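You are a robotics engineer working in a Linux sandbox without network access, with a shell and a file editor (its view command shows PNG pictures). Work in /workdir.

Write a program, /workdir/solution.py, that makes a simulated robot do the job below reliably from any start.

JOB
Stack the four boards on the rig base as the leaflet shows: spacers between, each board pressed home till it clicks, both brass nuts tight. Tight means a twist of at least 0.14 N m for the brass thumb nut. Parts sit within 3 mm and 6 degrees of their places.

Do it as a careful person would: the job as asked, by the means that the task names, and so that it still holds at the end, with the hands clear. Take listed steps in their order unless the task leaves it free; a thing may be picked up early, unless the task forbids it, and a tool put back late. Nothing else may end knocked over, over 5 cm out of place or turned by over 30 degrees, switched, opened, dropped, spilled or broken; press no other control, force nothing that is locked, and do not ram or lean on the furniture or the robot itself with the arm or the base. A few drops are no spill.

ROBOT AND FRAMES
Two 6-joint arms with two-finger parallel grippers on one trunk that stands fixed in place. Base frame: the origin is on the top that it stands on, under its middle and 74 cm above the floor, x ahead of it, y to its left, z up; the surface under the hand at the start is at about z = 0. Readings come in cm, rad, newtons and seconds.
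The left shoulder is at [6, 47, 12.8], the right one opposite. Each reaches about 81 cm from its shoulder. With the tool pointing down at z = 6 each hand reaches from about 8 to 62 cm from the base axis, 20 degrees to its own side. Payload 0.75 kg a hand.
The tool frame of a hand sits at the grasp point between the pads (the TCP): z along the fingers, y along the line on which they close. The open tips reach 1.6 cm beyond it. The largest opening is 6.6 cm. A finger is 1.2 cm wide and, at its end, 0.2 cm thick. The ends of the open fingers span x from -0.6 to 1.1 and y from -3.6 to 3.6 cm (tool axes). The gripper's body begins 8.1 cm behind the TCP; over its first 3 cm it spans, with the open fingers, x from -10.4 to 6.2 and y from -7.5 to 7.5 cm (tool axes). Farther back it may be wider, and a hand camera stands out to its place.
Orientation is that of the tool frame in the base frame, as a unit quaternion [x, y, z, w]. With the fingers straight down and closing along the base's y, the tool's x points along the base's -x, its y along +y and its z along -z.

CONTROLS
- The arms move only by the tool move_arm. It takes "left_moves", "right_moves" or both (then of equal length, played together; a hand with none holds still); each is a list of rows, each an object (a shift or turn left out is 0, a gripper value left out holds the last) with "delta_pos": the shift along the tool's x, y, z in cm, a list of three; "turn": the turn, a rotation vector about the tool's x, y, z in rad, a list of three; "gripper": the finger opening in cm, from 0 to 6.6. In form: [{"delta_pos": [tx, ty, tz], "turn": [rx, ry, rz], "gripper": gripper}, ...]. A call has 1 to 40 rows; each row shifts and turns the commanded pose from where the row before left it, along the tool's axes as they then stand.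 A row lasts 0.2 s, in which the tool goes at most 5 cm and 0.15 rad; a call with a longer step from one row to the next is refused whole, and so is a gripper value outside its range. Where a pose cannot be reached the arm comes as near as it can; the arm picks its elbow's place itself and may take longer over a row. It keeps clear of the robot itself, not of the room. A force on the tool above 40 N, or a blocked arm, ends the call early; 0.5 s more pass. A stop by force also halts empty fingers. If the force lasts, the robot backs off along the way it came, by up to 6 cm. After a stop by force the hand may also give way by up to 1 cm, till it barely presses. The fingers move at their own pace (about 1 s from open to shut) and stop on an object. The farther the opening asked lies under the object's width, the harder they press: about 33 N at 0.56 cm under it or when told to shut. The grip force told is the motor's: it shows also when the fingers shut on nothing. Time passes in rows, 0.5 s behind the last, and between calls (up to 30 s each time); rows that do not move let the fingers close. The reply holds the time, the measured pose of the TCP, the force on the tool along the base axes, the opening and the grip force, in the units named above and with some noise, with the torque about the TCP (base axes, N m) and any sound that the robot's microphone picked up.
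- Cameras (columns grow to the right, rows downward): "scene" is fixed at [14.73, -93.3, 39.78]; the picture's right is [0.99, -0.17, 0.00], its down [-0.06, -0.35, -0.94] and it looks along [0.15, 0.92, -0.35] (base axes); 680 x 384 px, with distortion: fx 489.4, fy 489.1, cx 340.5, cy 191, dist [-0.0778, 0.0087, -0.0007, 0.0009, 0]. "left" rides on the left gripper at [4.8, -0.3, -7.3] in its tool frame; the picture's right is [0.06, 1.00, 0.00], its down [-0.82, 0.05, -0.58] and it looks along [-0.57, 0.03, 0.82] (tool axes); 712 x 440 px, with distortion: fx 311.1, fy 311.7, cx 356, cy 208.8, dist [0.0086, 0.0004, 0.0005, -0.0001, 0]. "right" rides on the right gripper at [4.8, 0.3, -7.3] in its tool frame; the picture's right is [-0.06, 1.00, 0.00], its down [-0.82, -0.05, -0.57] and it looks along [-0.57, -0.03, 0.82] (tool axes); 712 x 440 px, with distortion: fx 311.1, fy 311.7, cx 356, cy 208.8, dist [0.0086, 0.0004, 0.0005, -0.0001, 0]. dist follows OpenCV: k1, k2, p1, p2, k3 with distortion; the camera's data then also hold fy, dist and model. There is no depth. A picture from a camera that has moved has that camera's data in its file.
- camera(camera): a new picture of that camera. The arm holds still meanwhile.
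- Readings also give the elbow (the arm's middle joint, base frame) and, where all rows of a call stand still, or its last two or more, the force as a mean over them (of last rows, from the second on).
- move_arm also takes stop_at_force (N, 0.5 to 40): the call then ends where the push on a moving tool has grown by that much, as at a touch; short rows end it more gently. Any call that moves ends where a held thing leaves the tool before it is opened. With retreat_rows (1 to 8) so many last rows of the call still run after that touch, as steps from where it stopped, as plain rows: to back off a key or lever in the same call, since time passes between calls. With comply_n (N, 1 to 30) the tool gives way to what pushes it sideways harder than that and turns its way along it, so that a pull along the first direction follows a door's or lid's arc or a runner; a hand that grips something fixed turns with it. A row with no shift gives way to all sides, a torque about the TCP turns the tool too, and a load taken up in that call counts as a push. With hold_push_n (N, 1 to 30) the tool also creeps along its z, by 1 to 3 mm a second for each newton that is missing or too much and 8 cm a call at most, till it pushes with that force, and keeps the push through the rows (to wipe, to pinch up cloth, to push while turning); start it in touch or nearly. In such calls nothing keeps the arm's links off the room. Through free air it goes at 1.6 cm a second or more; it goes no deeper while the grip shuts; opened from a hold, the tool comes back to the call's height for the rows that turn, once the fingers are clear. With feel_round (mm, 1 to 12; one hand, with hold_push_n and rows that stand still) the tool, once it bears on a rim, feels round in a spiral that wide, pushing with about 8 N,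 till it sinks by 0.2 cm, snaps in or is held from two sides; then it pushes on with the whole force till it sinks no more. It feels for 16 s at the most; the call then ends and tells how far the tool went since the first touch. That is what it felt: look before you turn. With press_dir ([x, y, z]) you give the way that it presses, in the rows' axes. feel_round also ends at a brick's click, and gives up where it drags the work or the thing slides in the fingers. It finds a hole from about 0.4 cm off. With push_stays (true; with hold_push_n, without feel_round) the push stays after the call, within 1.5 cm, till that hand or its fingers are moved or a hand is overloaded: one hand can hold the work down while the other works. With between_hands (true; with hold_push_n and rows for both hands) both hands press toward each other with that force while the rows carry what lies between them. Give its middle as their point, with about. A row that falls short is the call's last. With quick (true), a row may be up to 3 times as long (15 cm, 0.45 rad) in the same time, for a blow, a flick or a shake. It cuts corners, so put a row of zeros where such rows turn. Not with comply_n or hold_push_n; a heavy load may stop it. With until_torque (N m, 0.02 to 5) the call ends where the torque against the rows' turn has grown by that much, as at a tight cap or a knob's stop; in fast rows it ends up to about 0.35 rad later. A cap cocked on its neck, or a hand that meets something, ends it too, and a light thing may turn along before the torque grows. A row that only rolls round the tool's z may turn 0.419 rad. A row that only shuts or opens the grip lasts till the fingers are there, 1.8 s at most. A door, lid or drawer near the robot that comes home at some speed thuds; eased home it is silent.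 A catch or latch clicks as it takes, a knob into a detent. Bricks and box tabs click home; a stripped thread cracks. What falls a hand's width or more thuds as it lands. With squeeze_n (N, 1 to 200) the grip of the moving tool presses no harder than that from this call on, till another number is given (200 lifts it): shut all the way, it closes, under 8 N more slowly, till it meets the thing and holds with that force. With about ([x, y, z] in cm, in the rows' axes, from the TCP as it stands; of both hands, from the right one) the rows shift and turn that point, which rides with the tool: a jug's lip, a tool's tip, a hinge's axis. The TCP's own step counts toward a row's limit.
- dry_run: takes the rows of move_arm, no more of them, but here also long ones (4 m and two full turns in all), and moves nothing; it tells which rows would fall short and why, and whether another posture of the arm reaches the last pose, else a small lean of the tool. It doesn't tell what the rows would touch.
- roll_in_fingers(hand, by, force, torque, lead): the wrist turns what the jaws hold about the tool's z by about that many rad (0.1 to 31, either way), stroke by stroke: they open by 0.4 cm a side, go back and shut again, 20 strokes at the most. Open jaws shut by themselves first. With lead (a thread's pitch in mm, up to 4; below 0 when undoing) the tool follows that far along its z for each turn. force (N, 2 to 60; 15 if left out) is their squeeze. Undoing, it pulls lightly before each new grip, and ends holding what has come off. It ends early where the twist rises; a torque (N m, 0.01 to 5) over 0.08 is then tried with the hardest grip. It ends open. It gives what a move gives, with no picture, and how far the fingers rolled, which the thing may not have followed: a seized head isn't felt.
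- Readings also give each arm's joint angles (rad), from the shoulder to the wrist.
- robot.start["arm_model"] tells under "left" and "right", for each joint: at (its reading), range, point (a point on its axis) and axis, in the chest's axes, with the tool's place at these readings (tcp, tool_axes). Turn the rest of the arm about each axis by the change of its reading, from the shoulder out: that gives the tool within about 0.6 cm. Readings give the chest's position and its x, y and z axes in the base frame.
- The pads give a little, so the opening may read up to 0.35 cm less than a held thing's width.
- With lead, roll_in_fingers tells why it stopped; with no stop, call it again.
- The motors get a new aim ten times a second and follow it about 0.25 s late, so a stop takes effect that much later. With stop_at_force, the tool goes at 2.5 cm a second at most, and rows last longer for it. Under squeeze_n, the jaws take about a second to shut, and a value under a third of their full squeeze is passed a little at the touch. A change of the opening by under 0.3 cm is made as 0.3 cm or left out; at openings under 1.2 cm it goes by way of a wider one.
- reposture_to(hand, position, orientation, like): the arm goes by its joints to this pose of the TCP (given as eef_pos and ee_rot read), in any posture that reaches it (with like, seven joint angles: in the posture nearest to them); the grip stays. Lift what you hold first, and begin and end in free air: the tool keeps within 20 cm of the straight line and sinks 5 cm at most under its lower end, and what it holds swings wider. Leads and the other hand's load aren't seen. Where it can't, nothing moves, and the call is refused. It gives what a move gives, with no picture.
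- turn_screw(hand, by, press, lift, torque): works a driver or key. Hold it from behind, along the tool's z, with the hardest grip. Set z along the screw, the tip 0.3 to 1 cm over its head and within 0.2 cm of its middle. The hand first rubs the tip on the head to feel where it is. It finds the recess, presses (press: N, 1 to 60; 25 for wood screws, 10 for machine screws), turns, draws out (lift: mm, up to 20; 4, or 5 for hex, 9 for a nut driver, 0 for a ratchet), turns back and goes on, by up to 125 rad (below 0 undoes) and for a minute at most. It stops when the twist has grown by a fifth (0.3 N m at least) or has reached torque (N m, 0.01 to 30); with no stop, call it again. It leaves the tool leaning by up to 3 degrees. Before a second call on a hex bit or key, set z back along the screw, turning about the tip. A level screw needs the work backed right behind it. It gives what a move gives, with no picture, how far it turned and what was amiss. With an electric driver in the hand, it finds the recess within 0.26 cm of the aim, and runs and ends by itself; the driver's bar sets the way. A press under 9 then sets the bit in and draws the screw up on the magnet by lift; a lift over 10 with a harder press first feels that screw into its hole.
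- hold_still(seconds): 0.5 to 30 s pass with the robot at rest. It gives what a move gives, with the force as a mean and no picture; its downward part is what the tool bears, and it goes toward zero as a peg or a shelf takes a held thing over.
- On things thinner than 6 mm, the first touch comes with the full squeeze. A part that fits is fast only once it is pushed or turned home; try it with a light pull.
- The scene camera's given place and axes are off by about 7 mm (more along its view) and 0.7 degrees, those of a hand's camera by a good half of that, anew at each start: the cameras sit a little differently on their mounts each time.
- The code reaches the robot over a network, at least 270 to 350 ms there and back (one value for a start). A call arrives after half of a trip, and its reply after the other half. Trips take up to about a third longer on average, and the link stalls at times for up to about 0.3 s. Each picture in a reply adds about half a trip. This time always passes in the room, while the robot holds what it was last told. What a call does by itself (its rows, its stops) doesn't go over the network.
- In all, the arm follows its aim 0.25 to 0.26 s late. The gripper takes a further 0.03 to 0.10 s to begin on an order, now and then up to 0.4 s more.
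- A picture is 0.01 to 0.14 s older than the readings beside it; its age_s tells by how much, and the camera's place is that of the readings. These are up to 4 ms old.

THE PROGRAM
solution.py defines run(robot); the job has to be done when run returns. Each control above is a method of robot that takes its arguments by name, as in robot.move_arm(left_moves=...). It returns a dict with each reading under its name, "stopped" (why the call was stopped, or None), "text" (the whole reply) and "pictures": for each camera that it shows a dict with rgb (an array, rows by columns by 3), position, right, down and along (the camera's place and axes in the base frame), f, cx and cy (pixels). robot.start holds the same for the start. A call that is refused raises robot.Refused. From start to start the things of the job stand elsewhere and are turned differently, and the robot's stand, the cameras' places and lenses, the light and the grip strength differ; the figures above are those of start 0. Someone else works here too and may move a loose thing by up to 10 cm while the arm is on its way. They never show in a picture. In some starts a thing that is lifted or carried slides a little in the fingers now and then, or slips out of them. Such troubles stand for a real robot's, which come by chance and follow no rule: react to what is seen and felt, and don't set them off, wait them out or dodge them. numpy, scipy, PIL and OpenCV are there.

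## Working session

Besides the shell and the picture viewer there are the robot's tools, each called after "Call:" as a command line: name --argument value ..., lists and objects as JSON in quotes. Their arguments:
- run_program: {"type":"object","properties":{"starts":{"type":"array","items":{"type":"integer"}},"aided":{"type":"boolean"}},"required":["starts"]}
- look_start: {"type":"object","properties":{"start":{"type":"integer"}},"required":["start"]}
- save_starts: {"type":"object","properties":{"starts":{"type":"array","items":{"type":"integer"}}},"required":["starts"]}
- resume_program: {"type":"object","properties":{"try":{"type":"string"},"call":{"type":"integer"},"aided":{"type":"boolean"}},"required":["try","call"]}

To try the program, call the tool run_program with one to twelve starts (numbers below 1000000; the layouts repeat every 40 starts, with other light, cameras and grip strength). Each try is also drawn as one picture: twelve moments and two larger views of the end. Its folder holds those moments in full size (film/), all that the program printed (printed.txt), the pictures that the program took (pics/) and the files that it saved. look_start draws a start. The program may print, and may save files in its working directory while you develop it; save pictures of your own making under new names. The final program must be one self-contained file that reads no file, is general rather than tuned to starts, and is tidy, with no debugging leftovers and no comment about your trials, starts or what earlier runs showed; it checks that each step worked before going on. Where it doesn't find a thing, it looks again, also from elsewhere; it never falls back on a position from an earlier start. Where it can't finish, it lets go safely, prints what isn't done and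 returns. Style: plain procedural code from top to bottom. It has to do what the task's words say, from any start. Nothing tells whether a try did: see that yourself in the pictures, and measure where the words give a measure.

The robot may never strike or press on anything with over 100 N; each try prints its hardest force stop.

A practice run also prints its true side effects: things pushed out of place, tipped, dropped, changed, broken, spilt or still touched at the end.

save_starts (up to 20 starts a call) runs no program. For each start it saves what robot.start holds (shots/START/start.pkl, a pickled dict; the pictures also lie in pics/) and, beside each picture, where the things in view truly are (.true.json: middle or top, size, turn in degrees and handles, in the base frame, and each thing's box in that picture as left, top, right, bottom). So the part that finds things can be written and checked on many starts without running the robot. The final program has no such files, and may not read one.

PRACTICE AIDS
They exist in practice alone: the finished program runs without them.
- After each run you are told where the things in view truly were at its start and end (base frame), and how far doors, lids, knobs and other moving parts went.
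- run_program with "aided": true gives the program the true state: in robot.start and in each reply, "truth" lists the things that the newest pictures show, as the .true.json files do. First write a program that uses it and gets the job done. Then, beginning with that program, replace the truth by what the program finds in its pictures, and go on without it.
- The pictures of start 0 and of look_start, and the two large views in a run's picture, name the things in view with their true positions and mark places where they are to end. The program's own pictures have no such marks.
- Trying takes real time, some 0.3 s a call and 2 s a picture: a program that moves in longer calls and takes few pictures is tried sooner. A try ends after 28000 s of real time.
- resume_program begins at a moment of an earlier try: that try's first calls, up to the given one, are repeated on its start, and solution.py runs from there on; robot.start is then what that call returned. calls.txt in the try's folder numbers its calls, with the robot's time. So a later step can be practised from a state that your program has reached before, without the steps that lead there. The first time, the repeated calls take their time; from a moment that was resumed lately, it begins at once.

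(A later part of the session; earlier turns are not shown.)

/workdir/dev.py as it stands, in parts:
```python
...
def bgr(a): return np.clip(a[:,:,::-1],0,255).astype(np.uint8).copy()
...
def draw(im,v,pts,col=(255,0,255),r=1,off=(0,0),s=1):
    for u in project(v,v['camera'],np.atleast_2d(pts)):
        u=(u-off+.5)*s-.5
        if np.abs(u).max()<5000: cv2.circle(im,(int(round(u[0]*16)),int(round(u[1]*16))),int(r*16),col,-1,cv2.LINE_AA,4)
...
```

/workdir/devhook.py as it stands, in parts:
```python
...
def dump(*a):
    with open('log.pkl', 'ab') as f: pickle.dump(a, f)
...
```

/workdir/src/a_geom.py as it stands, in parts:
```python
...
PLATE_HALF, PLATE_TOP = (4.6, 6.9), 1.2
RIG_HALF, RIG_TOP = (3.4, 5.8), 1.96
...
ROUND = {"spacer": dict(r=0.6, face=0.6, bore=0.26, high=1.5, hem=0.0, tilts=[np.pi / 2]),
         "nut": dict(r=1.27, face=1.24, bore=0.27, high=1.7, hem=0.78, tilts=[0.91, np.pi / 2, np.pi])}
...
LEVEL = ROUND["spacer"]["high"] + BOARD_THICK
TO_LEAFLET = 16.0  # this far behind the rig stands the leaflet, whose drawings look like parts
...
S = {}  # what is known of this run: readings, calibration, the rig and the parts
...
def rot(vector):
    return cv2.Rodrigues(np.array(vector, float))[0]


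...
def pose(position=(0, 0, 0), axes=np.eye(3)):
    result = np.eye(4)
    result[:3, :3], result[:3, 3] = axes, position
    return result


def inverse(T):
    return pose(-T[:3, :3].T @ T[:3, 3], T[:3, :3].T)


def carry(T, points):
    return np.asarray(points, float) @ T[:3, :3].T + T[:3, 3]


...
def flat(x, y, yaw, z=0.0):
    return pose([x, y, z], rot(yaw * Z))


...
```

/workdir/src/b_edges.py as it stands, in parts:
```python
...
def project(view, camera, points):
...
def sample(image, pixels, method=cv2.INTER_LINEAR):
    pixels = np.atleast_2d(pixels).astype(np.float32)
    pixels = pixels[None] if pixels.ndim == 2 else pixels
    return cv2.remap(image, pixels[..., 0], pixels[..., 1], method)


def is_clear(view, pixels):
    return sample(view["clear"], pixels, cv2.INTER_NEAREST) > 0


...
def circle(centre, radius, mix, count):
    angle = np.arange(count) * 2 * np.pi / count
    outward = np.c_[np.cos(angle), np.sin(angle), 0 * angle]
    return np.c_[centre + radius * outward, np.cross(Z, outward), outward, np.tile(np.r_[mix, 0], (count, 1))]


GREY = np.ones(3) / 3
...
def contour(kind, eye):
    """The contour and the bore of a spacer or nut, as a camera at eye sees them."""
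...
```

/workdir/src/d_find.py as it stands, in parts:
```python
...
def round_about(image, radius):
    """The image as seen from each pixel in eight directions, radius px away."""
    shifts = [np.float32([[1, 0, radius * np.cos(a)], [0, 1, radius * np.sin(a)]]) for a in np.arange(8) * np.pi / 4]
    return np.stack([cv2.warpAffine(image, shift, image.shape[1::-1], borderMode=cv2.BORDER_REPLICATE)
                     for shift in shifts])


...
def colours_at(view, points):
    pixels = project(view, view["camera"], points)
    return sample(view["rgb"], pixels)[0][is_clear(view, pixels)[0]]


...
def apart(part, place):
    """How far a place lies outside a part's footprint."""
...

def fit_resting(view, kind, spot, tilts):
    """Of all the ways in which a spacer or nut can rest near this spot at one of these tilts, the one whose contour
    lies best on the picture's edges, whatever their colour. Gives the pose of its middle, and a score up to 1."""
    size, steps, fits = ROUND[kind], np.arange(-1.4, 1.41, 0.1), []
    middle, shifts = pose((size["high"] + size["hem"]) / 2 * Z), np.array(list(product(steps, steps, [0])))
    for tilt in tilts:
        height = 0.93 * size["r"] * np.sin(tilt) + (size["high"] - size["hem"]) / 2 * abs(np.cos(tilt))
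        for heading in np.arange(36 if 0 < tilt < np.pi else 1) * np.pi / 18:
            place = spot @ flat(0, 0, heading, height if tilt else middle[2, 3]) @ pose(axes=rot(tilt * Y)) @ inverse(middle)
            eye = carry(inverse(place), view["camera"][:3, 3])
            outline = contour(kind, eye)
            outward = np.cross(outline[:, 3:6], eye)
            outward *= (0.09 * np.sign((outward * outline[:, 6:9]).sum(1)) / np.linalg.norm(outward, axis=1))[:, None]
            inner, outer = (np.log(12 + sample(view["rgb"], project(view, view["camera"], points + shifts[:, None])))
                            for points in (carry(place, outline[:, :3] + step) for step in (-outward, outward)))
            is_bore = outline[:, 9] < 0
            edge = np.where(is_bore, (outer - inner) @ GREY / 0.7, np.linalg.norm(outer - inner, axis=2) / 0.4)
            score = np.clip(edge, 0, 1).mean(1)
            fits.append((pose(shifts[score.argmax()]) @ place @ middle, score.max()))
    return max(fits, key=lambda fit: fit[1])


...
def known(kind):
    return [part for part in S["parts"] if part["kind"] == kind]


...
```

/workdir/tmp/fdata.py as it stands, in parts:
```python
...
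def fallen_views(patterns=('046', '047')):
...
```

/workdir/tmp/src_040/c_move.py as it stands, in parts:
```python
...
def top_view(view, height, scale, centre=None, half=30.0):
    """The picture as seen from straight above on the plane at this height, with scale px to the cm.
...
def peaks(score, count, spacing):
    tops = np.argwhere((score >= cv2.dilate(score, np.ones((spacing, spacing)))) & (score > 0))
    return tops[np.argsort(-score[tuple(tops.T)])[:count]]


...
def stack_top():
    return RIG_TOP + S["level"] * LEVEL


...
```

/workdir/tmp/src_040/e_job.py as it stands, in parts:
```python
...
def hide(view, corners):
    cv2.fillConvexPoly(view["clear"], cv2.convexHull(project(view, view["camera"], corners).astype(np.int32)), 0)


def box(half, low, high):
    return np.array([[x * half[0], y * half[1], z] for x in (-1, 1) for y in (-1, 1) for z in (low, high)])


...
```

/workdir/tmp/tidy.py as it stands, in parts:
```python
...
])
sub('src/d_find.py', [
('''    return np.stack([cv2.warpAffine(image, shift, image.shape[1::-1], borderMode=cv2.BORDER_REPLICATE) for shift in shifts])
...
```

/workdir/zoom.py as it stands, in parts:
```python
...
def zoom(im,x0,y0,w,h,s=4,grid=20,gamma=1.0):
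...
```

```bash
cd /workdir; cat src/c_move.py src/f_run.py; cat drop.sh final.sh mk.sh
```

```text
# ---------------------------------------------------------------- moving

def correction(links, numbers):
    """The pose that takes a read tool pose to the true one: each joint has an offset and sags under its load."""
    T = np.eye(4)
    for axis, point, angle in zip(links[0], links[1], numbers[:6] + numbers[12:] * links[2]):
        turn = rot(axis * angle)
        T = T @ pose(point - turn @ point, turn)
    return T


def read_pose(reply, arm):
    return pose(reply[arm + "_eef_pos"], Rotation.from_quat(reply[arm + "_ee_rot"]).as_matrix())


def note(reply):
    S["reply"], S["opening"], S["read"] = reply, reply["right_opening"], read_pose(reply, "right")
    S["q"] = np.array(reply["right_joint angles"])[JOINTS]
    S["links"] = link_data(S["q"])
    S["clicks"] += "snap" in reply.get("heard", "")
    return reply


def tool():
    return correction(S["links"], S["numbers"]) @ S["read"]


def polar(T):
    """Bearing and distance from the shoulder, height, and the hand's yaw as the wrist can reach it."""
    dx, dy = T[:2, 3] - S["shoulder"][:2]
    bearing = np.arctan2(dy, dx)
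    return np.array([bearing, np.hypot(dx, dy), T[2, 3], bearing + wrap(np.arctan2(-T[0, 1], T[1, 1]) - bearing)])


def joints_for(goal):
    """The joint readings at which the tool truly stands at goal, or None if it is out of reach."""
    bearing, _, _, yaw = polar(goal)
    q, limits = np.array([bearing, 0.3, 1.4, 0, 1.6, bearing - yaw]), np.array(S["arm"]["range"])[JOINTS]
    for _ in range(25):
        miss = gap(goal, correction(link_data(q), S["numbers"]) @ chain(q)[2])
        if np.abs(miss).max() < 1e-3:
            return q if (q > limits[:, 0] + 0.08).all() and (q < limits[:, 1] - 0.08).all() and q[2] > 0.3 else None
        step = np.linalg.lstsq(jacobian(q), miss, rcond=None)[0]
        q = q + step / max(1, 2 * np.abs(step).max())
    return None


def reachable(goal):
    """Whether the arm can take this pose, with the gripper clear of the arm's foot and of the mast."""
    q = joints_for(goal)
    if q is None:
        return False
    points = carry(chain(q)[2], BODY)
    from_foot, from_mast = (np.hypot(*(points[:, :2] - post[:2]).T) for post in (S["shoulder"], S["chest"][:3, 3]))
    clear_of_foot = (from_foot + np.maximum(points[:, 2] - FOOT_TOP, 0)).min() > FOOT_R and from_foot[0] > FOOT_R + 1.2
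    return clear_of_foot and from_mast.min() > MAST_R


def within_reach(goal):
    """The goal, leant outward about the fingertips as little as it takes to reach it."""
    bearing = polar(goal)[0]
    for lean in np.arange(0, 0.9, 0.08):
        leant = nudge(goal, np.r_[0, 0, 0, lean * np.sin(bearing), -lean * np.cos(bearing), 0])
        if joints_for(leant) is not None:
            return leant
    raise Failed("a place is out of reach")


def sweep(start, end, pace):
    """Poses from start to end, round the shoulder, at most pace cm apart and eased in and out."""
    a, b = polar(start), polar(end)
    upright = rot(-a[3] * Z) @ start[:3, :3]
    tilt = rotvec(rot(-b[3] * Z) @ end[:3, :3] @ upright.T)
    length = np.linalg.norm((b - a)[:3] * [max(a[1], b[1]), 1, 1])
    count = int(1.3 * max(length / pace, (abs(b[3] - a[3]) + np.linalg.norm(tilt)) / 0.14)) + 1
    poses = []
    for t in np.arange(1, count + 1) / count:
        t -= 0.28 * np.sin(2 * np.pi * t) / (2 * np.pi)
        bearing, distance, height, yaw = a + t * (b - a)
        place = S["shoulder"][:2] + distance * np.array([np.cos(bearing), np.sin(bearing)])
        poses.append(pose([*place, height], rot(yaw * Z) @ rot(t * tilt) @ upright))
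    return poses


def rows_along(poses):
    steps = [inverse(a) @ b for a, b in zip(poses, poses[1:])]
    return [{"delta_pos": step[:3, 3].tolist(), "turn": rotvec(step[:3, :3]).tolist()} for step in steps]


def holds(kind):
    return -0.45 < S["opening"] - 2 * (ROUND[kind]["r"] if kind in ROUND else BOARD_HALF[0]) < 0.2


def move(robot, rows, **options):
    reply = note(robot.move_arm(right_moves=rows, **options))
    if reply["stopped"]:  # the command is now the measured pose, below which the arm sags
        S["aim"] = S["q"] + FRICTION * [0, 1, 0, 0, 0, 0]
    if S["load"] and not holds(S["load"]):
        S["load"] = None
        raise Lost("a part left the fingers")
    return reply


def trail():
    """How far each joint still lags behind the angle at which it would come to rest."""
    return np.clip(S["aim"] - S["q"], -FRICTION, FRICTION)


def travel(robot, goals, pace=4.0, opening=None):
    """Go through these true poses, to within some millimetres. Tells whether it got there."""
    path, q, lag = [S["read"]], S["q"], trail()
    for goal in goals:
        before, q = q, joints_for(goal)
        if q is None:
            raise Failed("a place is out of reach")
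        lag = np.clip(lag + q - before, -FRICTION, FRICTION)
        aim = nudge(inverse(correction(link_data(q), S["numbers"])) @ goal, jacobian(q) @ (lag - trail()))
        path += sweep(path[-1], aim, pace)
    rows = rows_along(path) + [{}]
    if opening is not None:
        rows[0]["gripper"] = opening
    for first in range(0, len(rows), 40):
        reply = move(robot, rows[first:first + 40])
        if reply["stopped"] or "out of reach" in reply["text"]:
            return False
    S["aim"] = S["q"] + lag
    return True


def fly(robot, goal, opening=None):
    """Go to a true pose by way of a height at which the hand and its load clear the rods."""
    for _ in range(3):
        way = [within_reach(lifted(T, SAFE - T[2, 3])) for T in (tool(), goal) if T[2, 3] < SAFE - 0.5]
        if travel(robot, way + [goal], opening=opening):
            return
        if tool()[2, 3] > SAFE - 0.5:  # from the middle of its reach the arm has a better way
            creep(robot, pose([26, -26, SAFE + 2], tool()[:3, :3]), 2.5)
    raise Failed("the arm was stopped on its way")


def creep(robot, goal, pace=1.5, **options):
    """A short, straight move to a true pose, with allowance for the friction in each joint that turns about."""
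    before, slopes = S["q"], jacobian(S["q"])
    ahead = link_data(before + np.clip(np.linalg.solve(slopes, gap(goal, tool())), -0.4, 0.4))
    step = gap(inverse(correction(ahead, S["numbers"])) @ goal, S["read"])
    change = np.linalg.solve(slopes, step)
    lag = np.where(np.abs(change) > 0.0006, np.sign(change) * FRICTION, trail())
    step = step + slopes @ (lag - trail())
    count = int(max(np.linalg.norm(step[:3]) / pace, np.linalg.norm(step[3:]) / 0.08)) + 1
    reply = move(robot, rows_along([nudge(S["read"], step * k / count) for k in range(count + 1)]) + [{}], **options)
    if not reply["stopped"]:
        S["aim"] = lag + np.where((S["q"] - before) * np.sign(change) > 0.002, S["q"], before + change)
    return reply


def settle(robot, goal, within, tries=8):
    """Creep to a true pose till the hand is about that near to it sideways."""
    for k in range(tries):
        miss = gap(goal, tool())
        if np.hypot(*miss[:2]) < within + 0.015 * k and abs(miss[2]) < 0.2:
            return
        creep(robot, goal)


def rise(robot, height):
    """Lift the hand straight up, and see that it has got there."""
    goal = lifted(tool(), height)
    for _ in range(4):
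        creep(robot, goal, 2.0)
        if tool()[2, 3] > goal[2, 3] - 0.7:
            return
    raise Failed("the hand could not be lifted")


def press_down(robot, force, rows=3, **options):
    """Sink straight down till the hand pushes with this force."""
    return move(robot, [{}] * rows, hold_push_n=force, press_dir=(-S["read"][2, :3]).tolist(), **options)


def set_fingers(robot, opening):
    S["load"] = None
    return move(robot, [{"gripper": opening}])


def park_left_arm(robot):
    for _ in range(3):
        here = read_pose(S["reply"], "left")
        if here[1, 3] > 33:
            return
        aside = gap(hand([28, 42, max(here[2, 3], 23)]), here)
        note(robot.move_arm(left_moves=rows_along([nudge(here, aside * t) for t in np.linspace(0, 1, 22)])))
    raise Failed("the left arm could not be moved aside")


# ---------------------------------------------------------------- looking

def true_camera(view, numbers):
    return correction(view["links"], numbers) @ view["given"] @ inverse(S["mount"]) @ nudge(S["mount"], numbers[6:12])


def clear_of_fingers(view, margin):
    clear = np.zeros(view["rgb"].shape[:2], np.uint8)
    clear[4:-4, 4:-4] = 1
    for s in (-1, 1):
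        corners = project(view, nudge(S["mount"], S["numbers"][6:12]), (FINGER + view["opening"] / 2 * Y) * [1, s, 1])
        hull = cv2.convexHull(np.vstack([corners, [view["cx"] + s * 1500, 1500]]).astype(np.int32))
        cv2.fillConvexPoly(clear, hull, 0)
        cv2.polylines(clear, [hull], True, 0, 2 * margin)
    return clear


def given_camera(picture):
    u, _, vt = np.linalg.svd(np.stack([picture["right"], picture["down"], picture["along"]], 1))
    return pose(picture["position"], u @ vt)


def look(robot):
    reply = robot.camera(camera="right")
    S["clicks"] += "snap" in reply.get("heard", "")
    view = dict(reply["pictures"]["right"])
    view.update(rgb=view["rgb"].astype(np.float32), given=given_camera(view), links=S["links"], opening=S["opening"])
    view["camera"] = true_camera(view, S["numbers"])
    view["tool"] = correction(S["links"], S["numbers"]) @ view["given"] @ inverse(S["mount"])
    view["clear"] = clear_of_fingers(view, 5 if S["calibrated"] else 22)
    return view


def top_view(view, height, scale, centre=None, half=30.0):
    """The picture as seen from straight above on the plane at this height, with scale px to the cm.
    Gives it (rows along x, columns along y), where it is valid, and the x and y of its first pixel."""
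    camera = view["camera"]
    centre = camera[:2, 3] + 0.35 * half * camera[:2, 2] if centre is None else np.array(centre[:2])
    steps = np.arange(-half, half, 1 / scale)
    grid = np.stack(np.meshgrid(centre[0] + steps, centre[1] + steps, [height], indexing="ij"), -1)[:, :, 0]
    pixels, rays = project(view, camera, grid), grid - camera[:3, 3]
    steep = -rays[..., 2] > 0.62 * np.linalg.norm(rays, axis=-1)
    valid = is_clear(view, pixels) & steep & (rays @ camera[:3, 2] > 1)
    return sample(view["rgb"], pixels), valid, centre - half


def peaks(score, count, spacing):
    tops = np.argwhere((score >= cv2.dilate(score, np.ones((spacing, spacing)))) & (score > 0))
    return tops[np.argsort(-score[tuple(tops.T)])[:count]]


def inside(x, y, half):
    return (np.abs(x) <= half[0]) & (np.abs(y) <= half[1])


def base_pattern(x, y):
    """Where the bare rig is bright (1) and dark (-1): the pale frame round the black board."""
    return inside(x, y, np.add(RIG_HALF, 1)) - 2 * inside(x, y, RIG_HALF)


def board_pattern(x, y):
    """Where any of the boards is bright (1) and dark (-1): its bare ends and corners, and its two headers."""
    headers = inside(x - 2.5, y, (0.3, 2.7)) | inside(x + 2.5, y, (0.3, 1.4))
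    return 1 * (inside(x, y, BOARD_HALF) & (np.abs(y) > np.where(x < -2, 1.6, 3))) - headers


def seek_pattern(view, pattern, height, count):
    """The likeliest places (x, y, yaw) of a pattern that lies at this height."""
    scale, yaws, scores = 4, np.radians(np.arange(-180, 180, 7.5)), []
    image, valid, corner = top_view(view, height, scale)
    both = np.dstack([np.log(12 + image.max(2)) * valid, valid]).astype(np.float32)
    x, y = np.mgrid[-8 * scale:8 * scale + 1, -8 * scale:8 * scale + 1] / scale
    for yaw in yaws:
        signs = pattern(x * np.cos(yaw) + y * np.sin(yaw), y * np.cos(yaw) - x * np.sin(yaw))
        bright, dark = (cv2.filter2D(both, -1, mask / mask.sum(), borderType=cv2.BORDER_CONSTANT)
                        for mask in (signs == 1, signs == -1))
        contrast = bright[..., 0] / (bright[..., 1] + 1e-3) - dark[..., 0] / (dark[..., 1] + 1e-3)
        scores.append(contrast * np.clip(2 * np.minimum(bright[..., 1], dark[..., 1]) - 0.7, 0, 1))
    return [(*(corner + top / scale), yaws[np.argmax([score[tuple(top)] for score in scores])])
            for top in peaks(np.max(scores, 0), count, 2 * scale + 1)]


# ---------------------------------------------------------------- the rig and the calibration

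def stack_top():
    return RIG_TOP + S["level"] * LEVEL


def looking_at(place, height, yaw, lean=0.0, ahead=0.38):
    """The hand pose at this height whose camera sees the place at an angle ahead of the fingers' direction."""
    T = hand([0, 0, height], yaw, lean)
    eye, ray = carry(T, S["mount"][:3, 3] + S["numbers"][6:9]), T[:3, :3] @ [-np.sin(ahead), 0, np.cos(ahead)]
    T[:2, 3] = (place - eye - ray * (place[2] - eye[2]) / ray[2])[:2]
    return T


def look_down_on(robot, place):
    """A picture from above of a place on the table and its surroundings, as steep as the arm's reach allows."""
    bearing = polar(pose(place))[0]
    for height, lean, ahead in [(24, 0, 0.2), (20, 0, 0.2), (18, -0.2, 0.3), (20, 0.1, 0.3),
                                (17, 0.2, 0.3), (15, 0.35, 0.3), (15, 0.5, 0.35)]:
        goal = looking_at(place, height, bearing, lean, ahead)
        if reachable(goal):
            break
    fly(robot, within_reach(goal), OPEN)
    return look(robot)


def guess_rig(view):
    """Rough poses of the rig, by its top board if it has one. The bare rig has its front toward the robot."""
    if S["level"]:
        return [flat(*found) for found in seek_pattern(view, board_pattern, stack_top() + 0.6, 2)]
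    return [flat(x, y, wrap(2 * yaw) / 2) for x, y, yaw in seek_pattern(view, base_pattern, RIG_TOP, 4)]


def find_rig(view):
    """The bare rig, without help from the calibration."""
    slack, reaches = [1, 1, 1.5, 0.05, 0.05, 0.1], (10, 7, 5, 3, 2, 2)
    fits = [fit_outline(view, view["camera"], rig_outline(), guess @ flat(0, 0, turn), slack, reaches)
            for guess in guess_rig(view) for turn in (-0.06, 0.06)]
    return max((fit for fit in fits if fit[1] > 0.6 and fit[2] > 90), key=lambda fit: fit[2], default=None)


def add_sighting(view, fit):
    """Add a fit of the rig to the calibration, which is chosen so that all pictures show the rig in one place."""
    lever = np.eye(6)
    lever[:3, 3:] = -np.cross(np.eye(3), fit[0][:3, 3] - view["camera"][:3, 3])
    spread = np.linalg.inv(fit[3].T @ fit[3] + 1e-3 * np.eye(6))
    spread += lever @ np.diag([0.02 ** 2] * 3 + [0.0008 ** 2] * 3) @ lever.T
    spread += np.diag(np.square([0, 0, 0.02, 0.005, 0.005, 0]))
    S["sightings"].append((view, inverse(view["camera"]) @ fit[0], np.linalg.cholesky(np.linalg.inv(spread)).T))

    def misses(unknowns):
        numbers, rig = unknowns[:18], flat(*unknowns[18:])
        rows = [weight @ gap(true_camera(shot, numbers) @ seen, rig) for shot, seen, weight in S["sightings"]]
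        return np.concatenate([numbers / NUMBER_SPREAD] + rows)

    start = np.r_[S["numbers"], S["rig"][:2, 3], yaw_of(S["rig"])]
    best = least_squares(misses, start, loss="soft_l1", x_scale=np.r_[NUMBER_SPREAD, 0.3, 0.3, 0.02], max_nfev=15).x
< truncated lines 336-343 >
....3)), OPEN)
        view = look(robot)
        fit = find_rig(view)
        if fit:
            break
    else:
        raise Failed("the rig base was not found")
    S["rig"], views = flat(*fit[0][:2, 3], yaw_of(fit[0])), [view]
    add_sighting(view, fit)
    for height, yaw, lean in RIG_VIEWS:
        goal = looking_at(carry(S["rig"], RIG_TOP * Z), height, yaw, lean)
        if joints_for(goal) is None:
            continue
        fly(robot, goal)
        view = look(robot)
        views.append(view)
        fit = fit_outline(view, view["camera"], rig_outline(), S["rig"],
                          [0.7, 0.7, 0.7, 0.04, 0.04, 0.05], (12, 8, 5, 3, 2, 2))
        fit = fit if fit[1] > 0.6 and fit[2] > 60 else find_rig(view)
        if fit:
            add_sighting(view, fit)
    if len(S["sightings"]) < 6:
        raise Failed("the rig base was not seen well enough")
    S["calibrated"] = True
    for view in views:
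        view["camera"] = true_camera(view, S["numbers"])
        view["clear"] = clear_of_fingers(view, 5)
    return views


def begin(robot):
    start = robot.start
    S.clear()
    S.update(numbers=np.zeros(18), sightings=[], calibrated=False, parts=[], missed=[], level=0, load=None, clicks=0)
    S["arm"] = start["arm_model"]["right"]
    S["chest"] = pose(np.round(start["chest position"], 1), np.array(start["chest axes"]).T)
    S["shoulder"] = carry(S["chest"], S["arm"]["point"][1])
    note(start)
    S["aim"], S["mount"] = S["q"], inverse(S["read"]) @ given_camera(start["pictures"]["right"])


# ---------------------------------------------------------------- onto the rods

def rod_place(rod, height):
    return S["rig"] @ flat(HOLE_X, rod * HOLE_Y, 0, height)


def hand_for(held, rod, height):
    """The hand pose that puts its load on a rod (0: on both), with the load's underside at this height."""
    place = rod_place(rod, height) if rod else lifted(S["rig"], height + BOARD_THICK)
    return place @ inverse(held)


def depth_of(held):
    """How far the load's underside is below the rods' tips."""
    return ROD_TOP - (tool() @ held)[2, 3] + (BOARD_THICK if S["load"] in ORDER else 0)


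def offset_of(held, rod):
    """The level shift from where a rod (0: both) is taken to be to where the load is."""
    return gap(tool() @ held, hand_for(held, rod, ROD_TOP) @ held)[:3] * [1, 1, 0]


def hover(robot, held, rod):
    """Carry the load to above its rod (0: both), and measure load and rig on the way. Gives the load's pose in the
    tool's frame, and whether all looks well: both were seen, and a round part has not slid down the fingers."""
    if not rod:  # a board hides the rig below it
        aside = carry(S["rig"], [-18, 0, 21])
        yaw = max(polar(hand_for(held, rod, ROD_TOP))[3], polar(pose(aside))[0] - 2.7)
        fly(robot, within_reach(hand(aside, yaw) @ pose(3 * X)))
        view, before = look(robot), S["rig"]
        held, _ = track_load(view, held)
        if held[2, 3] > SLID_OUT:
            return held, False
        rig_seen = track_rig(view, held)
        if np.hypot(*gap(S["rig"], before)[:2]) < 0.2:  # it has not moved, and a look from above is the finer one
            S["rig"] = before
    fly(robot, hand_for(held, rod, ROD_TOP + (1.5 if rod else 2.6)))
    view = look(robot)
    now, seen = track_load(view, held)
    if rod:
        return now, track_rig(view, now) and seen and now[0, 3] < held[0, 3] + 0.2
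    return now, rig_seen and seen


def feel_for_rod(robot):
    """Feel round with a load that bears on a rod's tip, till it sinks."""
    reply = press_down(robot, 5, feel_round=3)
    for _ in range(3):
        if not reply["stopped"]:  # only a stop brings the command back from the search to where the hand is
            reply = move(robot, rows_along([S["read"], lifted(S["read"], -0.4)]), stop_at_force=0.5)


def thread(robot, held, rod):
    """Slip the load over the tip of a rod (0: of both), by feel if need be. Tells whether it went on."""
    bearing = polar(S["rig"])[0]
    short = flat(-0.06 * np.cos(bearing), -0.06 * np.sin(bearing), 0)  # the arm yields outward at a touch
    creep(robot, short @ hand_for(held, rod, ROD_TOP + 0.8))
    settle(robot, short @ hand_for(held, rod, ROD_TOP + 0.35), 0.05)
    trace("aligned", gap(hand_for(held, rod, ROD_TOP + 0.35), tool()))
    creep(robot, short @ hand_for(held, rod, ROD_TOP - 0.6), 0.3)
    trace("down", gap(hand_for(held, rod, ROD_TOP), tool()))
    if 0.1 < depth_of(held) < 0.28 and np.linalg.norm(offset_of(held, rod)) < 0.3:
        creep(robot, lifted(tool(), -0.4), 0.3)
        trace("further", gap(hand_for(held, rod, ROD_TOP), tool()))
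    if depth_of(held) < 0.28:
        feel_for_rod(robot)
        trace("felt", gap(hand_for(held, rod, ROD_TOP), tool()))
    if depth_of(held) < 0.28:
        return False
    if rod and np.linalg.norm(offset_of(held, rod)) < min(depth_of(held), 0.55):
        return True
    view, dragged = look(robot), pose(offset_of(held, rod)) @ S["rig"]
    now, _ = track_load(view, held)
    if rod:  # the load is beside its rod, or else it has dragged the rig along
        return track_rig(view, now, [dragged]) and np.linalg.norm(offset_of(now, rod)) < 0.35 and depth_of(now) > 0.15
    if abs(gap(now, held)[4]) > 0.06 or depth_of(now) < 0.15:  # a board that only one rod has entered tilts
        return False
    if np.linalg.norm(offset_of(held, rod)) > 0.3:
        S["rig"] = dragged
    return True


def deliver(robot, kind, rod, wary):
    """Fetch a part, thread it on its rod (0: on both), lower it and let go; or else put it back and tell False."""
    held = pick(robot, kind)
    if rod and joints_for(hand_for(held, rod, ROD_TOP + 2)) is None:
        held = held @ flat(0, 0, np.pi)
    held, well = hover(robot, held, rod)
    if (rod or held[2, 3] <= SLID_OUT) and (well or not wary) and thread(robot, held, rod):
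        creep(robot, hand_for(held, rod, seat_of(kind) + {"nut": 0, "spacer": 0.1}.get(kind, 0.4)))
        trace("seated", gap(hand_for(held, rod, seat_of(kind)), tool()))
        if depth_of(held) > ROD_TOP - seat_of(kind) - 1.1:
            return True
    trace("PUT BACK")
    put_back(robot)
    locate_rig(robot)
    return False


def seat_of(kind):
    """The height at which the underside of the next part of this kind comes to rest."""
    return THREAD_TOP if kind == "nut" else stack_top() + (kind in ORDER) * ROUND["spacer"]["high"]


def is_in_place(robot, kind, rod):
    """Whether a part of this kind is seen on its rod (0: on both), from one side or another."""
    yaw = polar(tool())[3]
    for yaw in (yaw, wrap(yaw + 0.7), wrap(yaw - 0.7)):
        place = rod_place(rod, seat_of(kind)) if rod else lifted(S["rig"], seat_of(kind) + BOARD_THICK + 0.15)
        fly(robot, within_reach(looking_at(place[:3, 3] + Z, SAFE, yaw, 0, 0.28)))
        view = look(robot)
        if kind == "spacer":
            track_rig(view)
            face = circle(rod_place(rod, seat_of(kind) + ROUND[kind]["high"])[:3, 3], 0.43, GREY, 12)[:, :3]
            trace("spacer", colour_names(view, face).count("white"))
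            seen = colour_names(view, face).count("white") >= 7
        elif kind == "nut":
            seen = find_round(view, kind, place) is not None
        else:
            fit = fit_outline(view, view["camera"], board_outline(kind), place,
                              [0.3, 0.3, 0.3, 0.03, 0.03, 0.05], (10, 7, 5, 3, 2, 2))
            trace("board", fit[1], fit[2], gap(fit[0], place))
            seen = fit[1] > 0.6 and fit[2] > 25
        if seen:
            return True
    return False


def put_on(robot, kind, rod):
    """Get a part of this kind onto its rod (0: onto both), and see that it is there."""
    wary = True
    for _ in range(6):
        try:
            if not deliver(robot, kind, rod, wary):
                wary = False
                continue
        except Lost:
            print(f"The {kind} {RODS[rod]} left the fingers.")
            trace("LOST", tool()[:3, 3])
        let_go = tool()
        set_fingers(robot, min(grip_of(kind)[2], ROUND[kind]["r"] * 2 + 1) if rod else OPEN)
        rise(robot, max(ROD_TOP + 2.5 - let_go[2, 3], 2) if on_rig(let_go) else 2)
        for _ in range(2):
            if on_rig(let_go) and is_in_place(robot, kind, rod):
                return
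            locate_rig(robot)
        seek_again(robot, let_go)
    raise Failed(f"the {kind} did not go onto its rod")


def press_home(robot, colour):
    """Press the top board down with the fingertips, harder step by step till it clicks."""
    yaw = across(S["rig"], polar(tool())[3])
    for place in (colour, "headers", colour, "headers"):
        x, opening = PRESS_AT[place]
        height = stack_top() + (1.5 if place == "headers" else 0.9)
        spot = hand(carry(S["rig"], [x, 0, height]), yaw) @ pose([-0.4, 0, -TIP])
        set_fingers(robot, opening)
        fly(robot, lifted(spot, 1))
        settle(robot, spot, 0.08, 4)
        for force in range(15, 31, 3):
            if not S["clicks"]:
                press_down(robot, force, 8)
                trace("pressed", force, 0, S["clicks"], gap(lifted(spot, -0.9), tool()))
        rise(robot, 3)
        if S["clicks"]:
            return
        locate_rig(robot)
    raise Failed(f"the {colour} board did not click")


# ---------------------------------------------------------------- the nuts

def roll_rows(angle, step):
    """Rows that roll the wrist to this angle, slowly at first."""
    rest = angle - S["q"][5]
    sizes = np.minimum(0.3 * np.arange(1, int(abs(rest) / step) + 4), 1)
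    return [{"turn": [0, 0, rest * size / sizes.sum()]} for size in sizes]


def turn_nut(robot, torques, doubt):
    """One stroke of the wrist, pressing down lest the rig turn along. It goes inch by inch till so many steps in a
    row (doubt) have shown the nut to run free, then fast till the twist rises, then inch by inch again.
    Gives "free", "snug" or "tight"."""
    free, state = 0, "snug" if doubt > 2 else "free"
    while S["q"][5] < SWING + 0.1 and holds("nut"):
        reply = move(robot, [{"turn": [0, 0, 0.04]}] + [{}] * 3, hold_push_n=NUT_PUSH)
        torques.append(reply["right_ft_torque"][2])
        twists = torques - np.median(torques[:10])
        trace("inch", S["q"][5], twists[-1], tool()[2, 3])
        if (twists > TIGHT).sum() + 3 * (twists > 2 * TIGHT).sum() >= 7:
            return "tight"
        if twists[-1] > TIGHT:
            state, doubt = "snug", doubt and 12
        free = free + 1 if twists[-1] < SNUG else 0
        if not doubt and free == 4:  # the fingers have slid off the nut's flats
            break
        if doubt and free >= doubt:
            if not move(robot, roll_rows(SWING, 0.16), until_torque=SNUG, hold_push_n=NUT_PUSH)["stopped"]:
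                return "free"
            free, doubt, state = 0, 0, "snug"
    return state


def over(nut, height):
    """The hand pose at this height above a nut, at the wrist's present yaw."""
    return hand(nut[:3, 3] + height * Z, polar(tool())[3]) @ pose(-0.1 * X)


def tighten(robot, rod):
    """Screw the nut down stroke by stroke. For each the hand rolls back above the nut and centres on it anew."""
    nut, torques, state = rod_place(rod, THREAD_TOP - 0.1), [], "free"
    set_fingers(robot, 3.8)
    for _ in range(20):
        move(robot, roll_rows(-SWING, 0.4))
        S["aim"][5] = S["q"][5] - FRICTION[5]
        settle(robot, over(nut, NUT_GRIP + 1.8), 0.2, 4)
        seen = find_round(look(robot), "nut", nut)
        nut = nut if seen is None else seen
        settle(robot, over(nut, NUT_GRIP), 0.15, 4)
        unstrained = nudge(S["read"], -jacobian(S["q"]) @ trail())  # so that the arm does not pull at the rig
        move(robot, [dict(rows_along([S["read"], unstrained])[0], gripper=0)] + [{}] * 4)
        trace("grip", S["opening"], carry(inverse(tool()), nut[:3, 3]), tool()[2, 3])
        gripped = holds("nut")
        if gripped:
            state = turn_nut(robot, torques, 12 if state == "snug" else 2)
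            nut[2, 3] = max(nut[2, 3] - 0.06, THREAD_TOP - 0.45)
        trace("rolled", state, S["q"][5], S["opening"], carry(inverse(tool()), nut[:3, 3]), tool()[2, 3], [t['yaw'] for t in truths(robot, 'rig base')])
        move(robot, [{"delta_pos": [0, 0, -0.6 * gripped]}, {"gripper": 3.8}])
        S["aim"] = S["q"].copy()
        rise(robot, 2)
        if state == "tight":
            twist = sorted(torques)[-2] - np.median(torques[:10])
            print(f"The nut {RODS[rod]} is tightened with a twist of {twist:.2f} N m.")
            return
        if not gripped:
            locate_rig(robot)
            nut = rod_place(rod, nut[2, 3])
            fly(robot, hand(nut[:3, 3] + 5 * Z), 3.8)
    raise Failed("a nut did not get tight")


# ---------------------------------------------------------------- the job

def build(robot, steps):
    """Do the steps in their order, and strike each off the list once it is done."""
    park_left_arm(robot)
    for view in calibrate(robot):
        note_parts(view)
    survey(robot)
    while steps:
        kind, rod = steps[0]
        S["clicks"] = 0
        put_on(robot, kind, rod)
        if kind in ORDER:
            S["level"] += 1
            press_home(robot, kind)
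        elif kind == "nut":
            tighten(robot, rod)
        steps.pop(0)


def withdraw(robot):
    """Set down whatever the hand still holds, and take the hand away from the work."""
    if S["load"]:
        put_back(robot)
    if holds("nut"):
        set_fingers(robot, 3.8)
    fly(robot, hand([26, -36, 25]))
    set_fingers(robot, OPEN)


def run(robot):
    begin(robot)
    steps = [step for colour in ORDER for step in (("spacer", -1), ("spacer", 1), (colour, 0))]
    steps += [("nut", -1), ("nut", 1)]
    try:
        build(robot, steps)
        print("The four boards are stacked and clicked home, and both nuts are tight.")
    except (Failed, robot.Refused, np.linalg.LinAlgError) as trouble:
        print(f"Stopped, because {trouble}. Not done:", ", ".join(f"{kind} {RODS[rod]}" for kind, rod in steps))
    try:
        withdraw(robot)
    except (Failed, Lost, robot.Refused) as trouble:
        print("The hand could not be taken clear:", trouble)
#!/bin/bash
cd /workdir; sed "s/RUN/$1/; s/CALL/$2/; s/SEED/$3/; s/DROPS/$4/" exp/drop.tpl > exp/e20.py; ./mk.sh exp/e20.py
#!/bin/bash
# final.sh : build solution.py from src without the development traces
cd /workdir; cat src/*.py | grep -v '^ *trace(' > solution.py; python3 names.py solution.py; python3 -c "import runpy;runpy.run_path('solution.py')"
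grep -c trace solution.py; wc -l solution.py; cp solution.py tmp/hist/final_$(date +%d_%H%M%S).py
#!/bin/bash
# mk.sh exp.py : build solution.py = src + dev hooks + experiment
cd /workdir; cat src/*.py devhook.py $1 > solution.py; python3 names.py solution.py; python3 -c "import runpy;runpy.run_path('solution.py')"
mkdir -p tmp/hist; cat src/*.py > tmp/hist/$(date +%d_%H%M%S).py
```

```bash
cd /workdir; cat tmp/t89.py; echo ------; cat tmp/fdata.py; echo ------; sed -n 117,150p tmp/src_040/d_find.py; echo -----; cat exp/drop.tpl; ls runs | tail -30
```

```text
from fdata import *
rows, ims, fims = [], [], []
for v, things in fallen_views():
    fall = [t for t in things if t['tilt'] > 10 and not (t['kind'] == 'spacer' and t['tilt'] > 170)]
    for kind in sys.argv[1:]:
        got = []
        for place, sc in seek_fallen(v, kind):
            tilt = np.degrees(np.arccos(place[2, 2]))
            near = [t for t in fall if np.hypot(*(place[:2, 3] - t['p'][:2])) < 1.3]
            t = next((t for t in near if t['kind'] == kind), None); got.append(id(t))
            rows.append([kind == 'nut', 2 if t else 1 if near else 0, sc, t['tilt'] if t else 0, tilt, np.hypot(*(place[:2, 3] - t['p'][:2])) if t else 0, int(v['run'][9:]), v['n']])
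            u = project(v, v['camera'], place[:3, 3]); off = (int(u[0]) - 32, int(u[1]) - 32); z = zoom(bgr(v['rgb']), *off, 64, 64, 3, 0)
            P = place @ pose(-(ROUND[kind]['high'] + ROUND[kind]['hem']) / 2 * Z)
            draw(z, v, carry(P, dev.contour(kind, carry(inverse(P), v['camera'][:3, 3]))[:, :3]), off=off, s=3)
            cv2.putText(z, '%.2f %.0f/%s' % (sc, tilt, t and t['tilt']), (2, 14), 0, .5, (255, 0, 255), 1); (ims if t else fims).append((sc - (t is not None and abs(tilt - t['tilt']) > 9), z))
        rows += [[kind == 'nut', 3, 0, t['tilt'], 0, 0, int(v['run'][9:]), v['n']] for t in fall if t['ok'] and t['kind'] == kind and id(t) not in got]
R = np.array(rows, float)
for k in np.unique(R[:, 0]):
    r = R[R[:, 0] == k]; T = r[r[:, 1] == 2]
    print('nut' if k else 'spacer', 'true', len(T), 'missed', (r[:, 1] == 3).sum(), 'wrong tilt', (abs(T[:, 3] - T[:, 4]) > 9).sum(), 'score', np.percentile(T[:, 2], [0, 5, 25, 50]), 'false', (r[:, 1] == 0).sum(), np.percentile(r[r[:, 1] == 0, 2], [50, 90, 97, 100]), 'other kind', np.percentile(r[r[:, 1] == 1, 2], [50, 90, 100]))
ims.sort(key=lambda a: a[0]); fims.sort(key=lambda a: -a[0])
mont([z for _, z in ims[:8] + fims[:8]], 'tmp/o_%s.png' % sys.argv[1], 8, 1, labels=[' '] * 99)
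------
import sys; sys.path.insert(0,'/workdir')
import dev; from dev import *
dev.trace = lambda *a: None
def fallen_views(patterns=('046', '047')):
    for d in [d for p in patterns for d in sorted(glob.glob(f'/workdir/runs/{p}_start*'))]:
        L = loadlog(d); truth = {e[1]: e[4]['truth'] for e in L if e[0] == 'call' and e[4].get('truth')}
        for e in L:
            if e[0] != 'view' or e[1] not in truth or (e[3] not in ('data', 'close') and '047' in d): continue
            S.update(e[4]); v = dict(e[2]); v['rgb'] = cv2.imdecode(v['rgb'], 1).astype(np.float32); v['n'] = e[1]; v['tag'] = e[3]; v['run'] = d.split('/')[-1]
            v['clear'] = clear_of_fingers(v, 5); things = []
            for t in truth[e[1]]:
                if t['name'] in ('nylon spacer', 'brass thumb nut') and t['centre'][2] < 1.5:
                    p = np.array(t['centre']); u = project(v, v['camera'], p); ray = p - v['camera'][:3, 3]
                    ok = 20 < u[0] < 692 and 20 < u[1] < 420 and v['clear'][int(u[1]) - 15:int(u[1]) + 15, int(u[0]) - 15:int(u[0]) + 15].all() and -ray[2] > 0.7 * np.linalg.norm(ray)
                    things.append(dict(kind='nut' if 'brass' in t['name'] else 'spacer', p=p, tilt=t['tilt'], u=u, ok=ok, ang=np.degrees(np.arccos(-ray[2] / np.linalg.norm(ray)))))
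            S['parts'] = [q for q in S['parts'] if q['kind'] in ORDER] + [dict(kind=t['kind'], place=flat(*t['p'][:2], 0)) for t in things if t['tilt'] < 10 or t['tilt'] > 170 and t['kind'] == 'spacer']
            yield v, things
------


def fit_fallen(view, kind, spot):
    """The pose of the middle of a spacer or nut that lies at this spot, and the share of its contour that fits."""
    size, fits = ROUND[kind], []
    middle = pose((size["high"] + size["hem"]) / 2 * Z)
    for tilt, heading, shift in product(size["tilts"], np.arange(16) * np.pi / 8, (0, 0.4, 0.8)):
        height = 0.93 * size["r"] * np.sin(tilt) + (size["high"] - size["hem"]) / 2 * np.cos(tilt)
        place = spot @ flat(0, 0, heading, height) @ pose(shift * size["r"] * X, rot(tilt * Y)) @ inverse(middle)
        for _ in range(2):
            place, share, _, _ = fit_contour(view, kind, place, [0.3, 0.3, 0, 0, 0, 0.2])
        fits.append((place @ middle, share))
    return max(fits, key=lambda fit: fit[1])


def seek_fallen(view, kind):
    """Spacers or nuts that lie on their side or askew on the bare table: (pose of its middle, score) of each."""
    radius, scale, found = ROUND[kind]["r"], 6, []
    image, valid, corner = top_view(view, radius, scale, half=22)
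    image = cv2.GaussianBlur(np.log(image + 12), (0, 0), 0.35 * radius * scale)
    contrast = np.sort((image - round_about(image, (radius + 0.75) * scale)) @ ROUND_MIX[kind], 0)[:3].mean(0)
    unlike_table = np.linalg.norm(image - np.median(image[valid], 0), axis=2)
    contrast *= np.sort(round_about(unlike_table, (radius + 1.2) * scale), 0)[5] < 0.7
    contrast *= cv2.erode(valid.astype(np.uint8), np.ones((2 * scale + 1,) * 2))
    for top in peaks(contrast - 0.08, 30, 2 * scale + 1):
        spot = flat(*(corner + top / scale), 0)
        if len(found) < 4 and not on_rig(spot) and all(apart(part, spot) > 0.4 for part in S["parts"]):
            place, share = fit_fallen(view, kind, spot)
            found.append((place, share * min(1, contrast[tuple(top)] / 0.2)))
    return [fit for fit in found if fit[1] > 0.4]


def known(kind):
    return [part for part in S["parts"] if part["kind"] == kind]
-----

def run(robot):
    robot = restore(robot, 'RUN', CALL)
    rng = np.random.default_rng(SEED)
    def nut(): return [(t['centre'], t['tilt']) for t in robot.truth if 'brass' in t['name'] and abs(t['centre'][2] - 9.5) > .15]
    try:
        for k in range(DROPS + 1):
            n0 = robot.n
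            try: held = pick(robot, 'nut')
            except Lost:
                at = tool(); set_fingers(robot, 3.5); rise(robot, 2); seek_again(robot, at); LOG('== slipped', nut()); continue
            LOG(robot.n, '== PICKED after', robot.n - n0)
            if k == DROPS: put_back(robot); break
            while True:
                p = S['rig'][:3, 3] + [rng.uniform(-20, -6), rng.uniform(-9, 9), rng.uniform(4, 7)]
                goal = hand(p, polar(pose(p))[0] + rng.uniform(-2, 2), rng.choice([-1, 1]) * rng.uniform(0.3, 0.8))
                if reachable(goal) and hand_room(goal, 3.5) > 1: break
            fly(robot, goal); set_fingers(robot, 3.5); rise(robot, 3)
            seek_again(robot, pose(p + [*rng.uniform(-4, 4, 2), 0])); S['missed'] = S['missed'][-1:]
            LOG(robot.n, '== DROPPED from', p, nut(), 'known', len(known('nut')))
    except Exception: LOG('== FAIL', traceback.format_exc()[-70:].strip(), nut())
    snap(robot)
041_start2726
041_start2767
041_start2808
041_start2849
041_start2890
041_start2931
041_start2972
042_start3013
042_start3054
042_start3095
042_start3136
042_start3177
042_start3218
042_start3263
042_start3305
042_start3347
042_start3391
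042_start3432
042_start3474
044_start1083
045_start1166
046_start1166
047_start1166
047_start2182
047_start2521
047_start2644
047_start2808
047_start2849
047_start3095
047_start3391
```

```bash
cd /workdir; export OMP_NUM_THREADS=1; time python3 tmp/t89.py nut 2>&1 | tail -60
```

```text
nut true 103 missed 3 wrong tilt 9 score [0.54 0.66 0.83 0.94] false 307 [0.53 0.73 0.81 0.9 ] other kind [0.5  0.58 0.66]
real	3m4.923s
user	3m4.148s
sys	0m0.806s
```

```bash
cd /workdir; python3 - <<'EOF'
import re
p='src/d_find.py'; s=open(p).read()
a=s.index('def fit_resting'); b=s.index('def known(kind)')
new='''def edge_score(view, kind, place, shifts):
    """How well the contour of a spacer or nut lies on edges of any colour, from 0 to 1, at each shift from place."""
    eye = carry(inverse(place), view["camera"][:3, 3])
    outline = contour(kind, eye)
    outward = np.cross(outline[:, 3:6], eye)
    outward *= (0.09 * np.sign((outward * outline[:, 6:9]).sum(1)) / np.linalg.norm(outward, axis=1))[:, None]
    pixels = [project(view, view["camera"], carry(place, outline[:, :3] + step) + shifts[:, None])
              for step in (-outward, outward)]
    rise = np.log(12 + sample(view["rgb"], pixels[1])) - np.log(12 + sample(view["rgb"], pixels[0]))
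    edge = np.where(outline[:, 9] < 0, np.abs(rise @ GREY) / 0.3, np.linalg.norm(rise, axis=2) / 0.4)
    return (np.minimum(edge, 1) * is_clear(view, pixels[1])).mean(1)


def fit_resting(view, kind, spot, tilts):
    """Of all the ways in which a spacer or nut can rest near this spot at one of these tilts, the one that fits the
    picture best. Gives the pose of its middle, and its score."""
    size, steps, fits = ROUND[kind], np.arange(-1.4, 1.41, 0.1), []
    middle, shifts = pose((size["high"] + size["hem"]) / 2 * Z), np.array(list(product(steps, steps, [0])))
    for tilt in tilts:
        height = 0.93 * size["r"] * np.sin(tilt) + (size["high"] - size["hem"]) / 2 * abs(np.cos(tilt))
        for heading in np.arange(36 if 0 < tilt < np.pi else 1) * np.pi / 18:
            place = spot @ flat(0, 0, heading, height if tilt else middle[2, 3]) @ pose(axes=rot(tilt * Y))
            score = edge_score(view, kind, place @ inverse(middle), shifts)
            fits.append((pose(shifts[score.argmax()]) @ place, score.max()))
    return max(fits, key=lambda fit: fit[1])


def seek_fallen(view, kind):
    """Spacers or nuts that have fallen over, where edges crowd on the bare table: (pose of its middle, score)."""
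    radius, scale, view = ROUND[kind]["r"], 8, dict(view, clear=view["clear"].copy())
    hide(view, carry(S["rig"], box(PLATE_HALF, 0, PLATE_TOP)))
    hide(view, carry(S["rig"], box(RIG_HALF, 0, stack_top() + LEVEL)))
    image, valid, corner = top_view(view, radius, scale, half=22)
    image = cv2.GaussianBlur(np.log(image + 12), (0, 0), 1.0)
    dx, dy = np.gradient(image, axis=(0, 1)) * valid[..., None]
    xx, xy, yy = (cv2.GaussianBlur(m.sum(2), (0, 0), 0.7 * radius * scale) for m in (dx * dx, dx * dy, dy * dy))
    crowded = np.sqrt(np.maximum((xx + yy) / 2 - np.hypot((xx - yy) / 2, xy), 0))  # a straight edge counts for nothing
    crowded -= 2 * np.sort(round_about(crowded, (2 * radius + 0.6) * scale), 0)[3]
    unlike_table = np.linalg.norm(image - np.median(image[valid], 0), axis=2)
    crowded *= np.sort(round_about(unlike_table, (radius + 1.2) * scale), 0)[5] < 0.7
    crowded *= cv2.erode(valid.astype(np.uint8), np.ones((2 * scale + 1,) * 2))
    spots = [flat(*(corner + top / scale), 0) for top in peaks(crowded - 0.015, 40, 2 * scale + 1)]
    spots = [spot for spot in spots if spot[0, 3] < S["rig"][0, 3] + TO_LEAFLET and
             all(apart(part, spot) > 0.6 for part in S["parts"])]
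    return [fit_resting(view, kind, spot, ROUND[kind]["tilts"]) for spot in spots[:6]]


'''
open(p,'w').write(s[:a]+new+s[b:])
EOF
sed -i 's/    rise = np.log(12 + sample(view\["rgb"\], pixels\[1\]))/    change = np.log(12 + sample(view["rgb"], pixels[1]))/; s/np.abs(rise @ GREY) \/ 0.3, np.linalg.norm(rise, axis=2)/np.abs(change @ GREY) \/ 0.3, np.linalg.norm(change, axis=2)/' src/d_find.py
cat > tmp/t90.py <<'EOF'
from fdata import *
import pickle
kind = sys.argv[1]; out = []
for v, things in fallen_views():
    fall = [t for t in things if t['tilt'] > 10 and not (t['kind'] == 'spacer' and t['tilt'] > 170)]
    got = []
    for place, sc in seek_fallen(v, kind):
        tilt = np.degrees(np.arccos(place[2, 2]))
        near = [t for t in fall if np.hypot(*(place[:2, 3] - t['p'][:2])) < 1.3]
        t = next((t for t in near if t['kind'] == kind), None); got.append(id(t))
        u = project(v, v['camera'], place[:3, 3]); off = (int(u[0]) - 32, int(u[1]) - 32); z = zoom(bgr(v['rgb']), *off, 64, 64, 3, 0)
        P = place @ pose(-(ROUND[kind]['high'] + ROUND[kind]['hem']) / 2 * Z)
        draw(z, v, carry(P, dev.contour(kind, carry(inverse(P), v['camera'][:3, 3]))[:, :3]), off=off, s=3)
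        r = ROUND[kind]['r']
        rings = {k: colours_at(v, circle(place[:3, 3], k * r, GREY, 16)[:, :3]) for k in (0.3, 0.5, 0.7)}
        rings['out'] = colours_at(v, circle(place[:3, 3], r + 0.8, GREY, 16)[:, :3])
        inner = colours_at(v, carry(place, circle(np.zeros(3), 0.7 * r, GREY, 16)[:, :3]))
        out.append(dict(lab=2 if t else 1 if near else 0, sc=sc, ttilt=t and t['tilt'], tilt=tilt, ok=t and t['ok'], ang=t and t['ang'], run=v['run'], n=v['n'], tag=v['tag'], z=z, rings=rings, inner=inner, place=place, level=S['level'], rig=S['rig'], err=t and np.hypot(*(place[:2, 3] - t['p'][:2]))))
    out += [dict(lab=3, ttilt=t['tilt'], run=v['run'], n=v['n'], u=t['u']) for t in fall if t['ok'] and t['kind'] == kind and id(t) not in got]
pickle.dump(out, open(f'/workdir/tmp/cand_{kind}.pkl', 'wb'))
for lab in (0, 1, 2, 3):
    c = [o for o in out if o['lab'] == lab]; print(kind, lab, len(c), np.percentile([o.get('sc', 0) for o in c], [0, 5, 25, 50, 90, 97, 100]) if c else '')
print('wrong tilt', [(o['run'], o['n'], round(o['tilt']), o['ttilt'], round(o['sc'], 2), o['ok'], round(o['ang'])) for o in out if o['lab'] == 2 and abs(o['tilt'] - o['ttilt']) > 9])
EOF
export OMP_NUM_THREADS=1; (python3 tmp/t90.py nut > tmp/n.txt 2>&1 &  python3 tmp/t90.py spacer > tmp/s.txt 2>&1; wait); cat tmp/n.txt tmp/s.txt
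```

```text
nut 0 177 [0.11 0.28 0.46 0.66 0.77 0.83 0.86]
nut 1 98 [0.33 0.4  0.46 0.49 0.55 0.6  0.65]
nut 2 105 [0.38 0.5  0.84 0.95 1.   1.   1.  ]
nut 3 3 [0. 0. 0. 0. 0. 0. 0.]
wrong tilt [('047_start2521', 106, 90, 52, np.float64(0.42), np.False_, 38), ('047_start2521', 110, 90, 52, np.float64(0.42), np.False_, 33), ('047_start2644', 97, 52, 180, np.float64(0.77), np.True_, 39), ('047_start2644', 99, 52, 90, np.float64(0.63), np.False_, 27), ('047_start2644', 103, 52, 180, np.float64(0.96), np.True_, 26), ('047_start2808', 112, 52, 180, np.float64(0.85), np.True_, 31), ('047_start2808', 124, 90, 180, np.float64(0.51), np.False_, 44), ('047_start2808', 136, 90, 52, np.float64(0.86), np.True_, 43), ('047_start2808', 136, 90, 52, np.float64(0.89), np.True_, 43), ('047_start2808', 140, 52, 180, np.float64(0.67), np.False_, 53), ('047_start2808', 144, 90, 52, np.float64(0.38), np.False_, 42)]
spacer 0 172 [0.25 0.33 0.5  0.72 0.88 0.91 0.93]
spacer 1 105 [0.4  0.67 0.75 0.8  0.86 0.9  0.93]
spacer 2 108 [0.59 0.69 0.78 0.84 0.92 0.95 0.98]
spacer 3 5 [0. 0. 0. 0. 0. 0. 0.]
wrong tilt []
```

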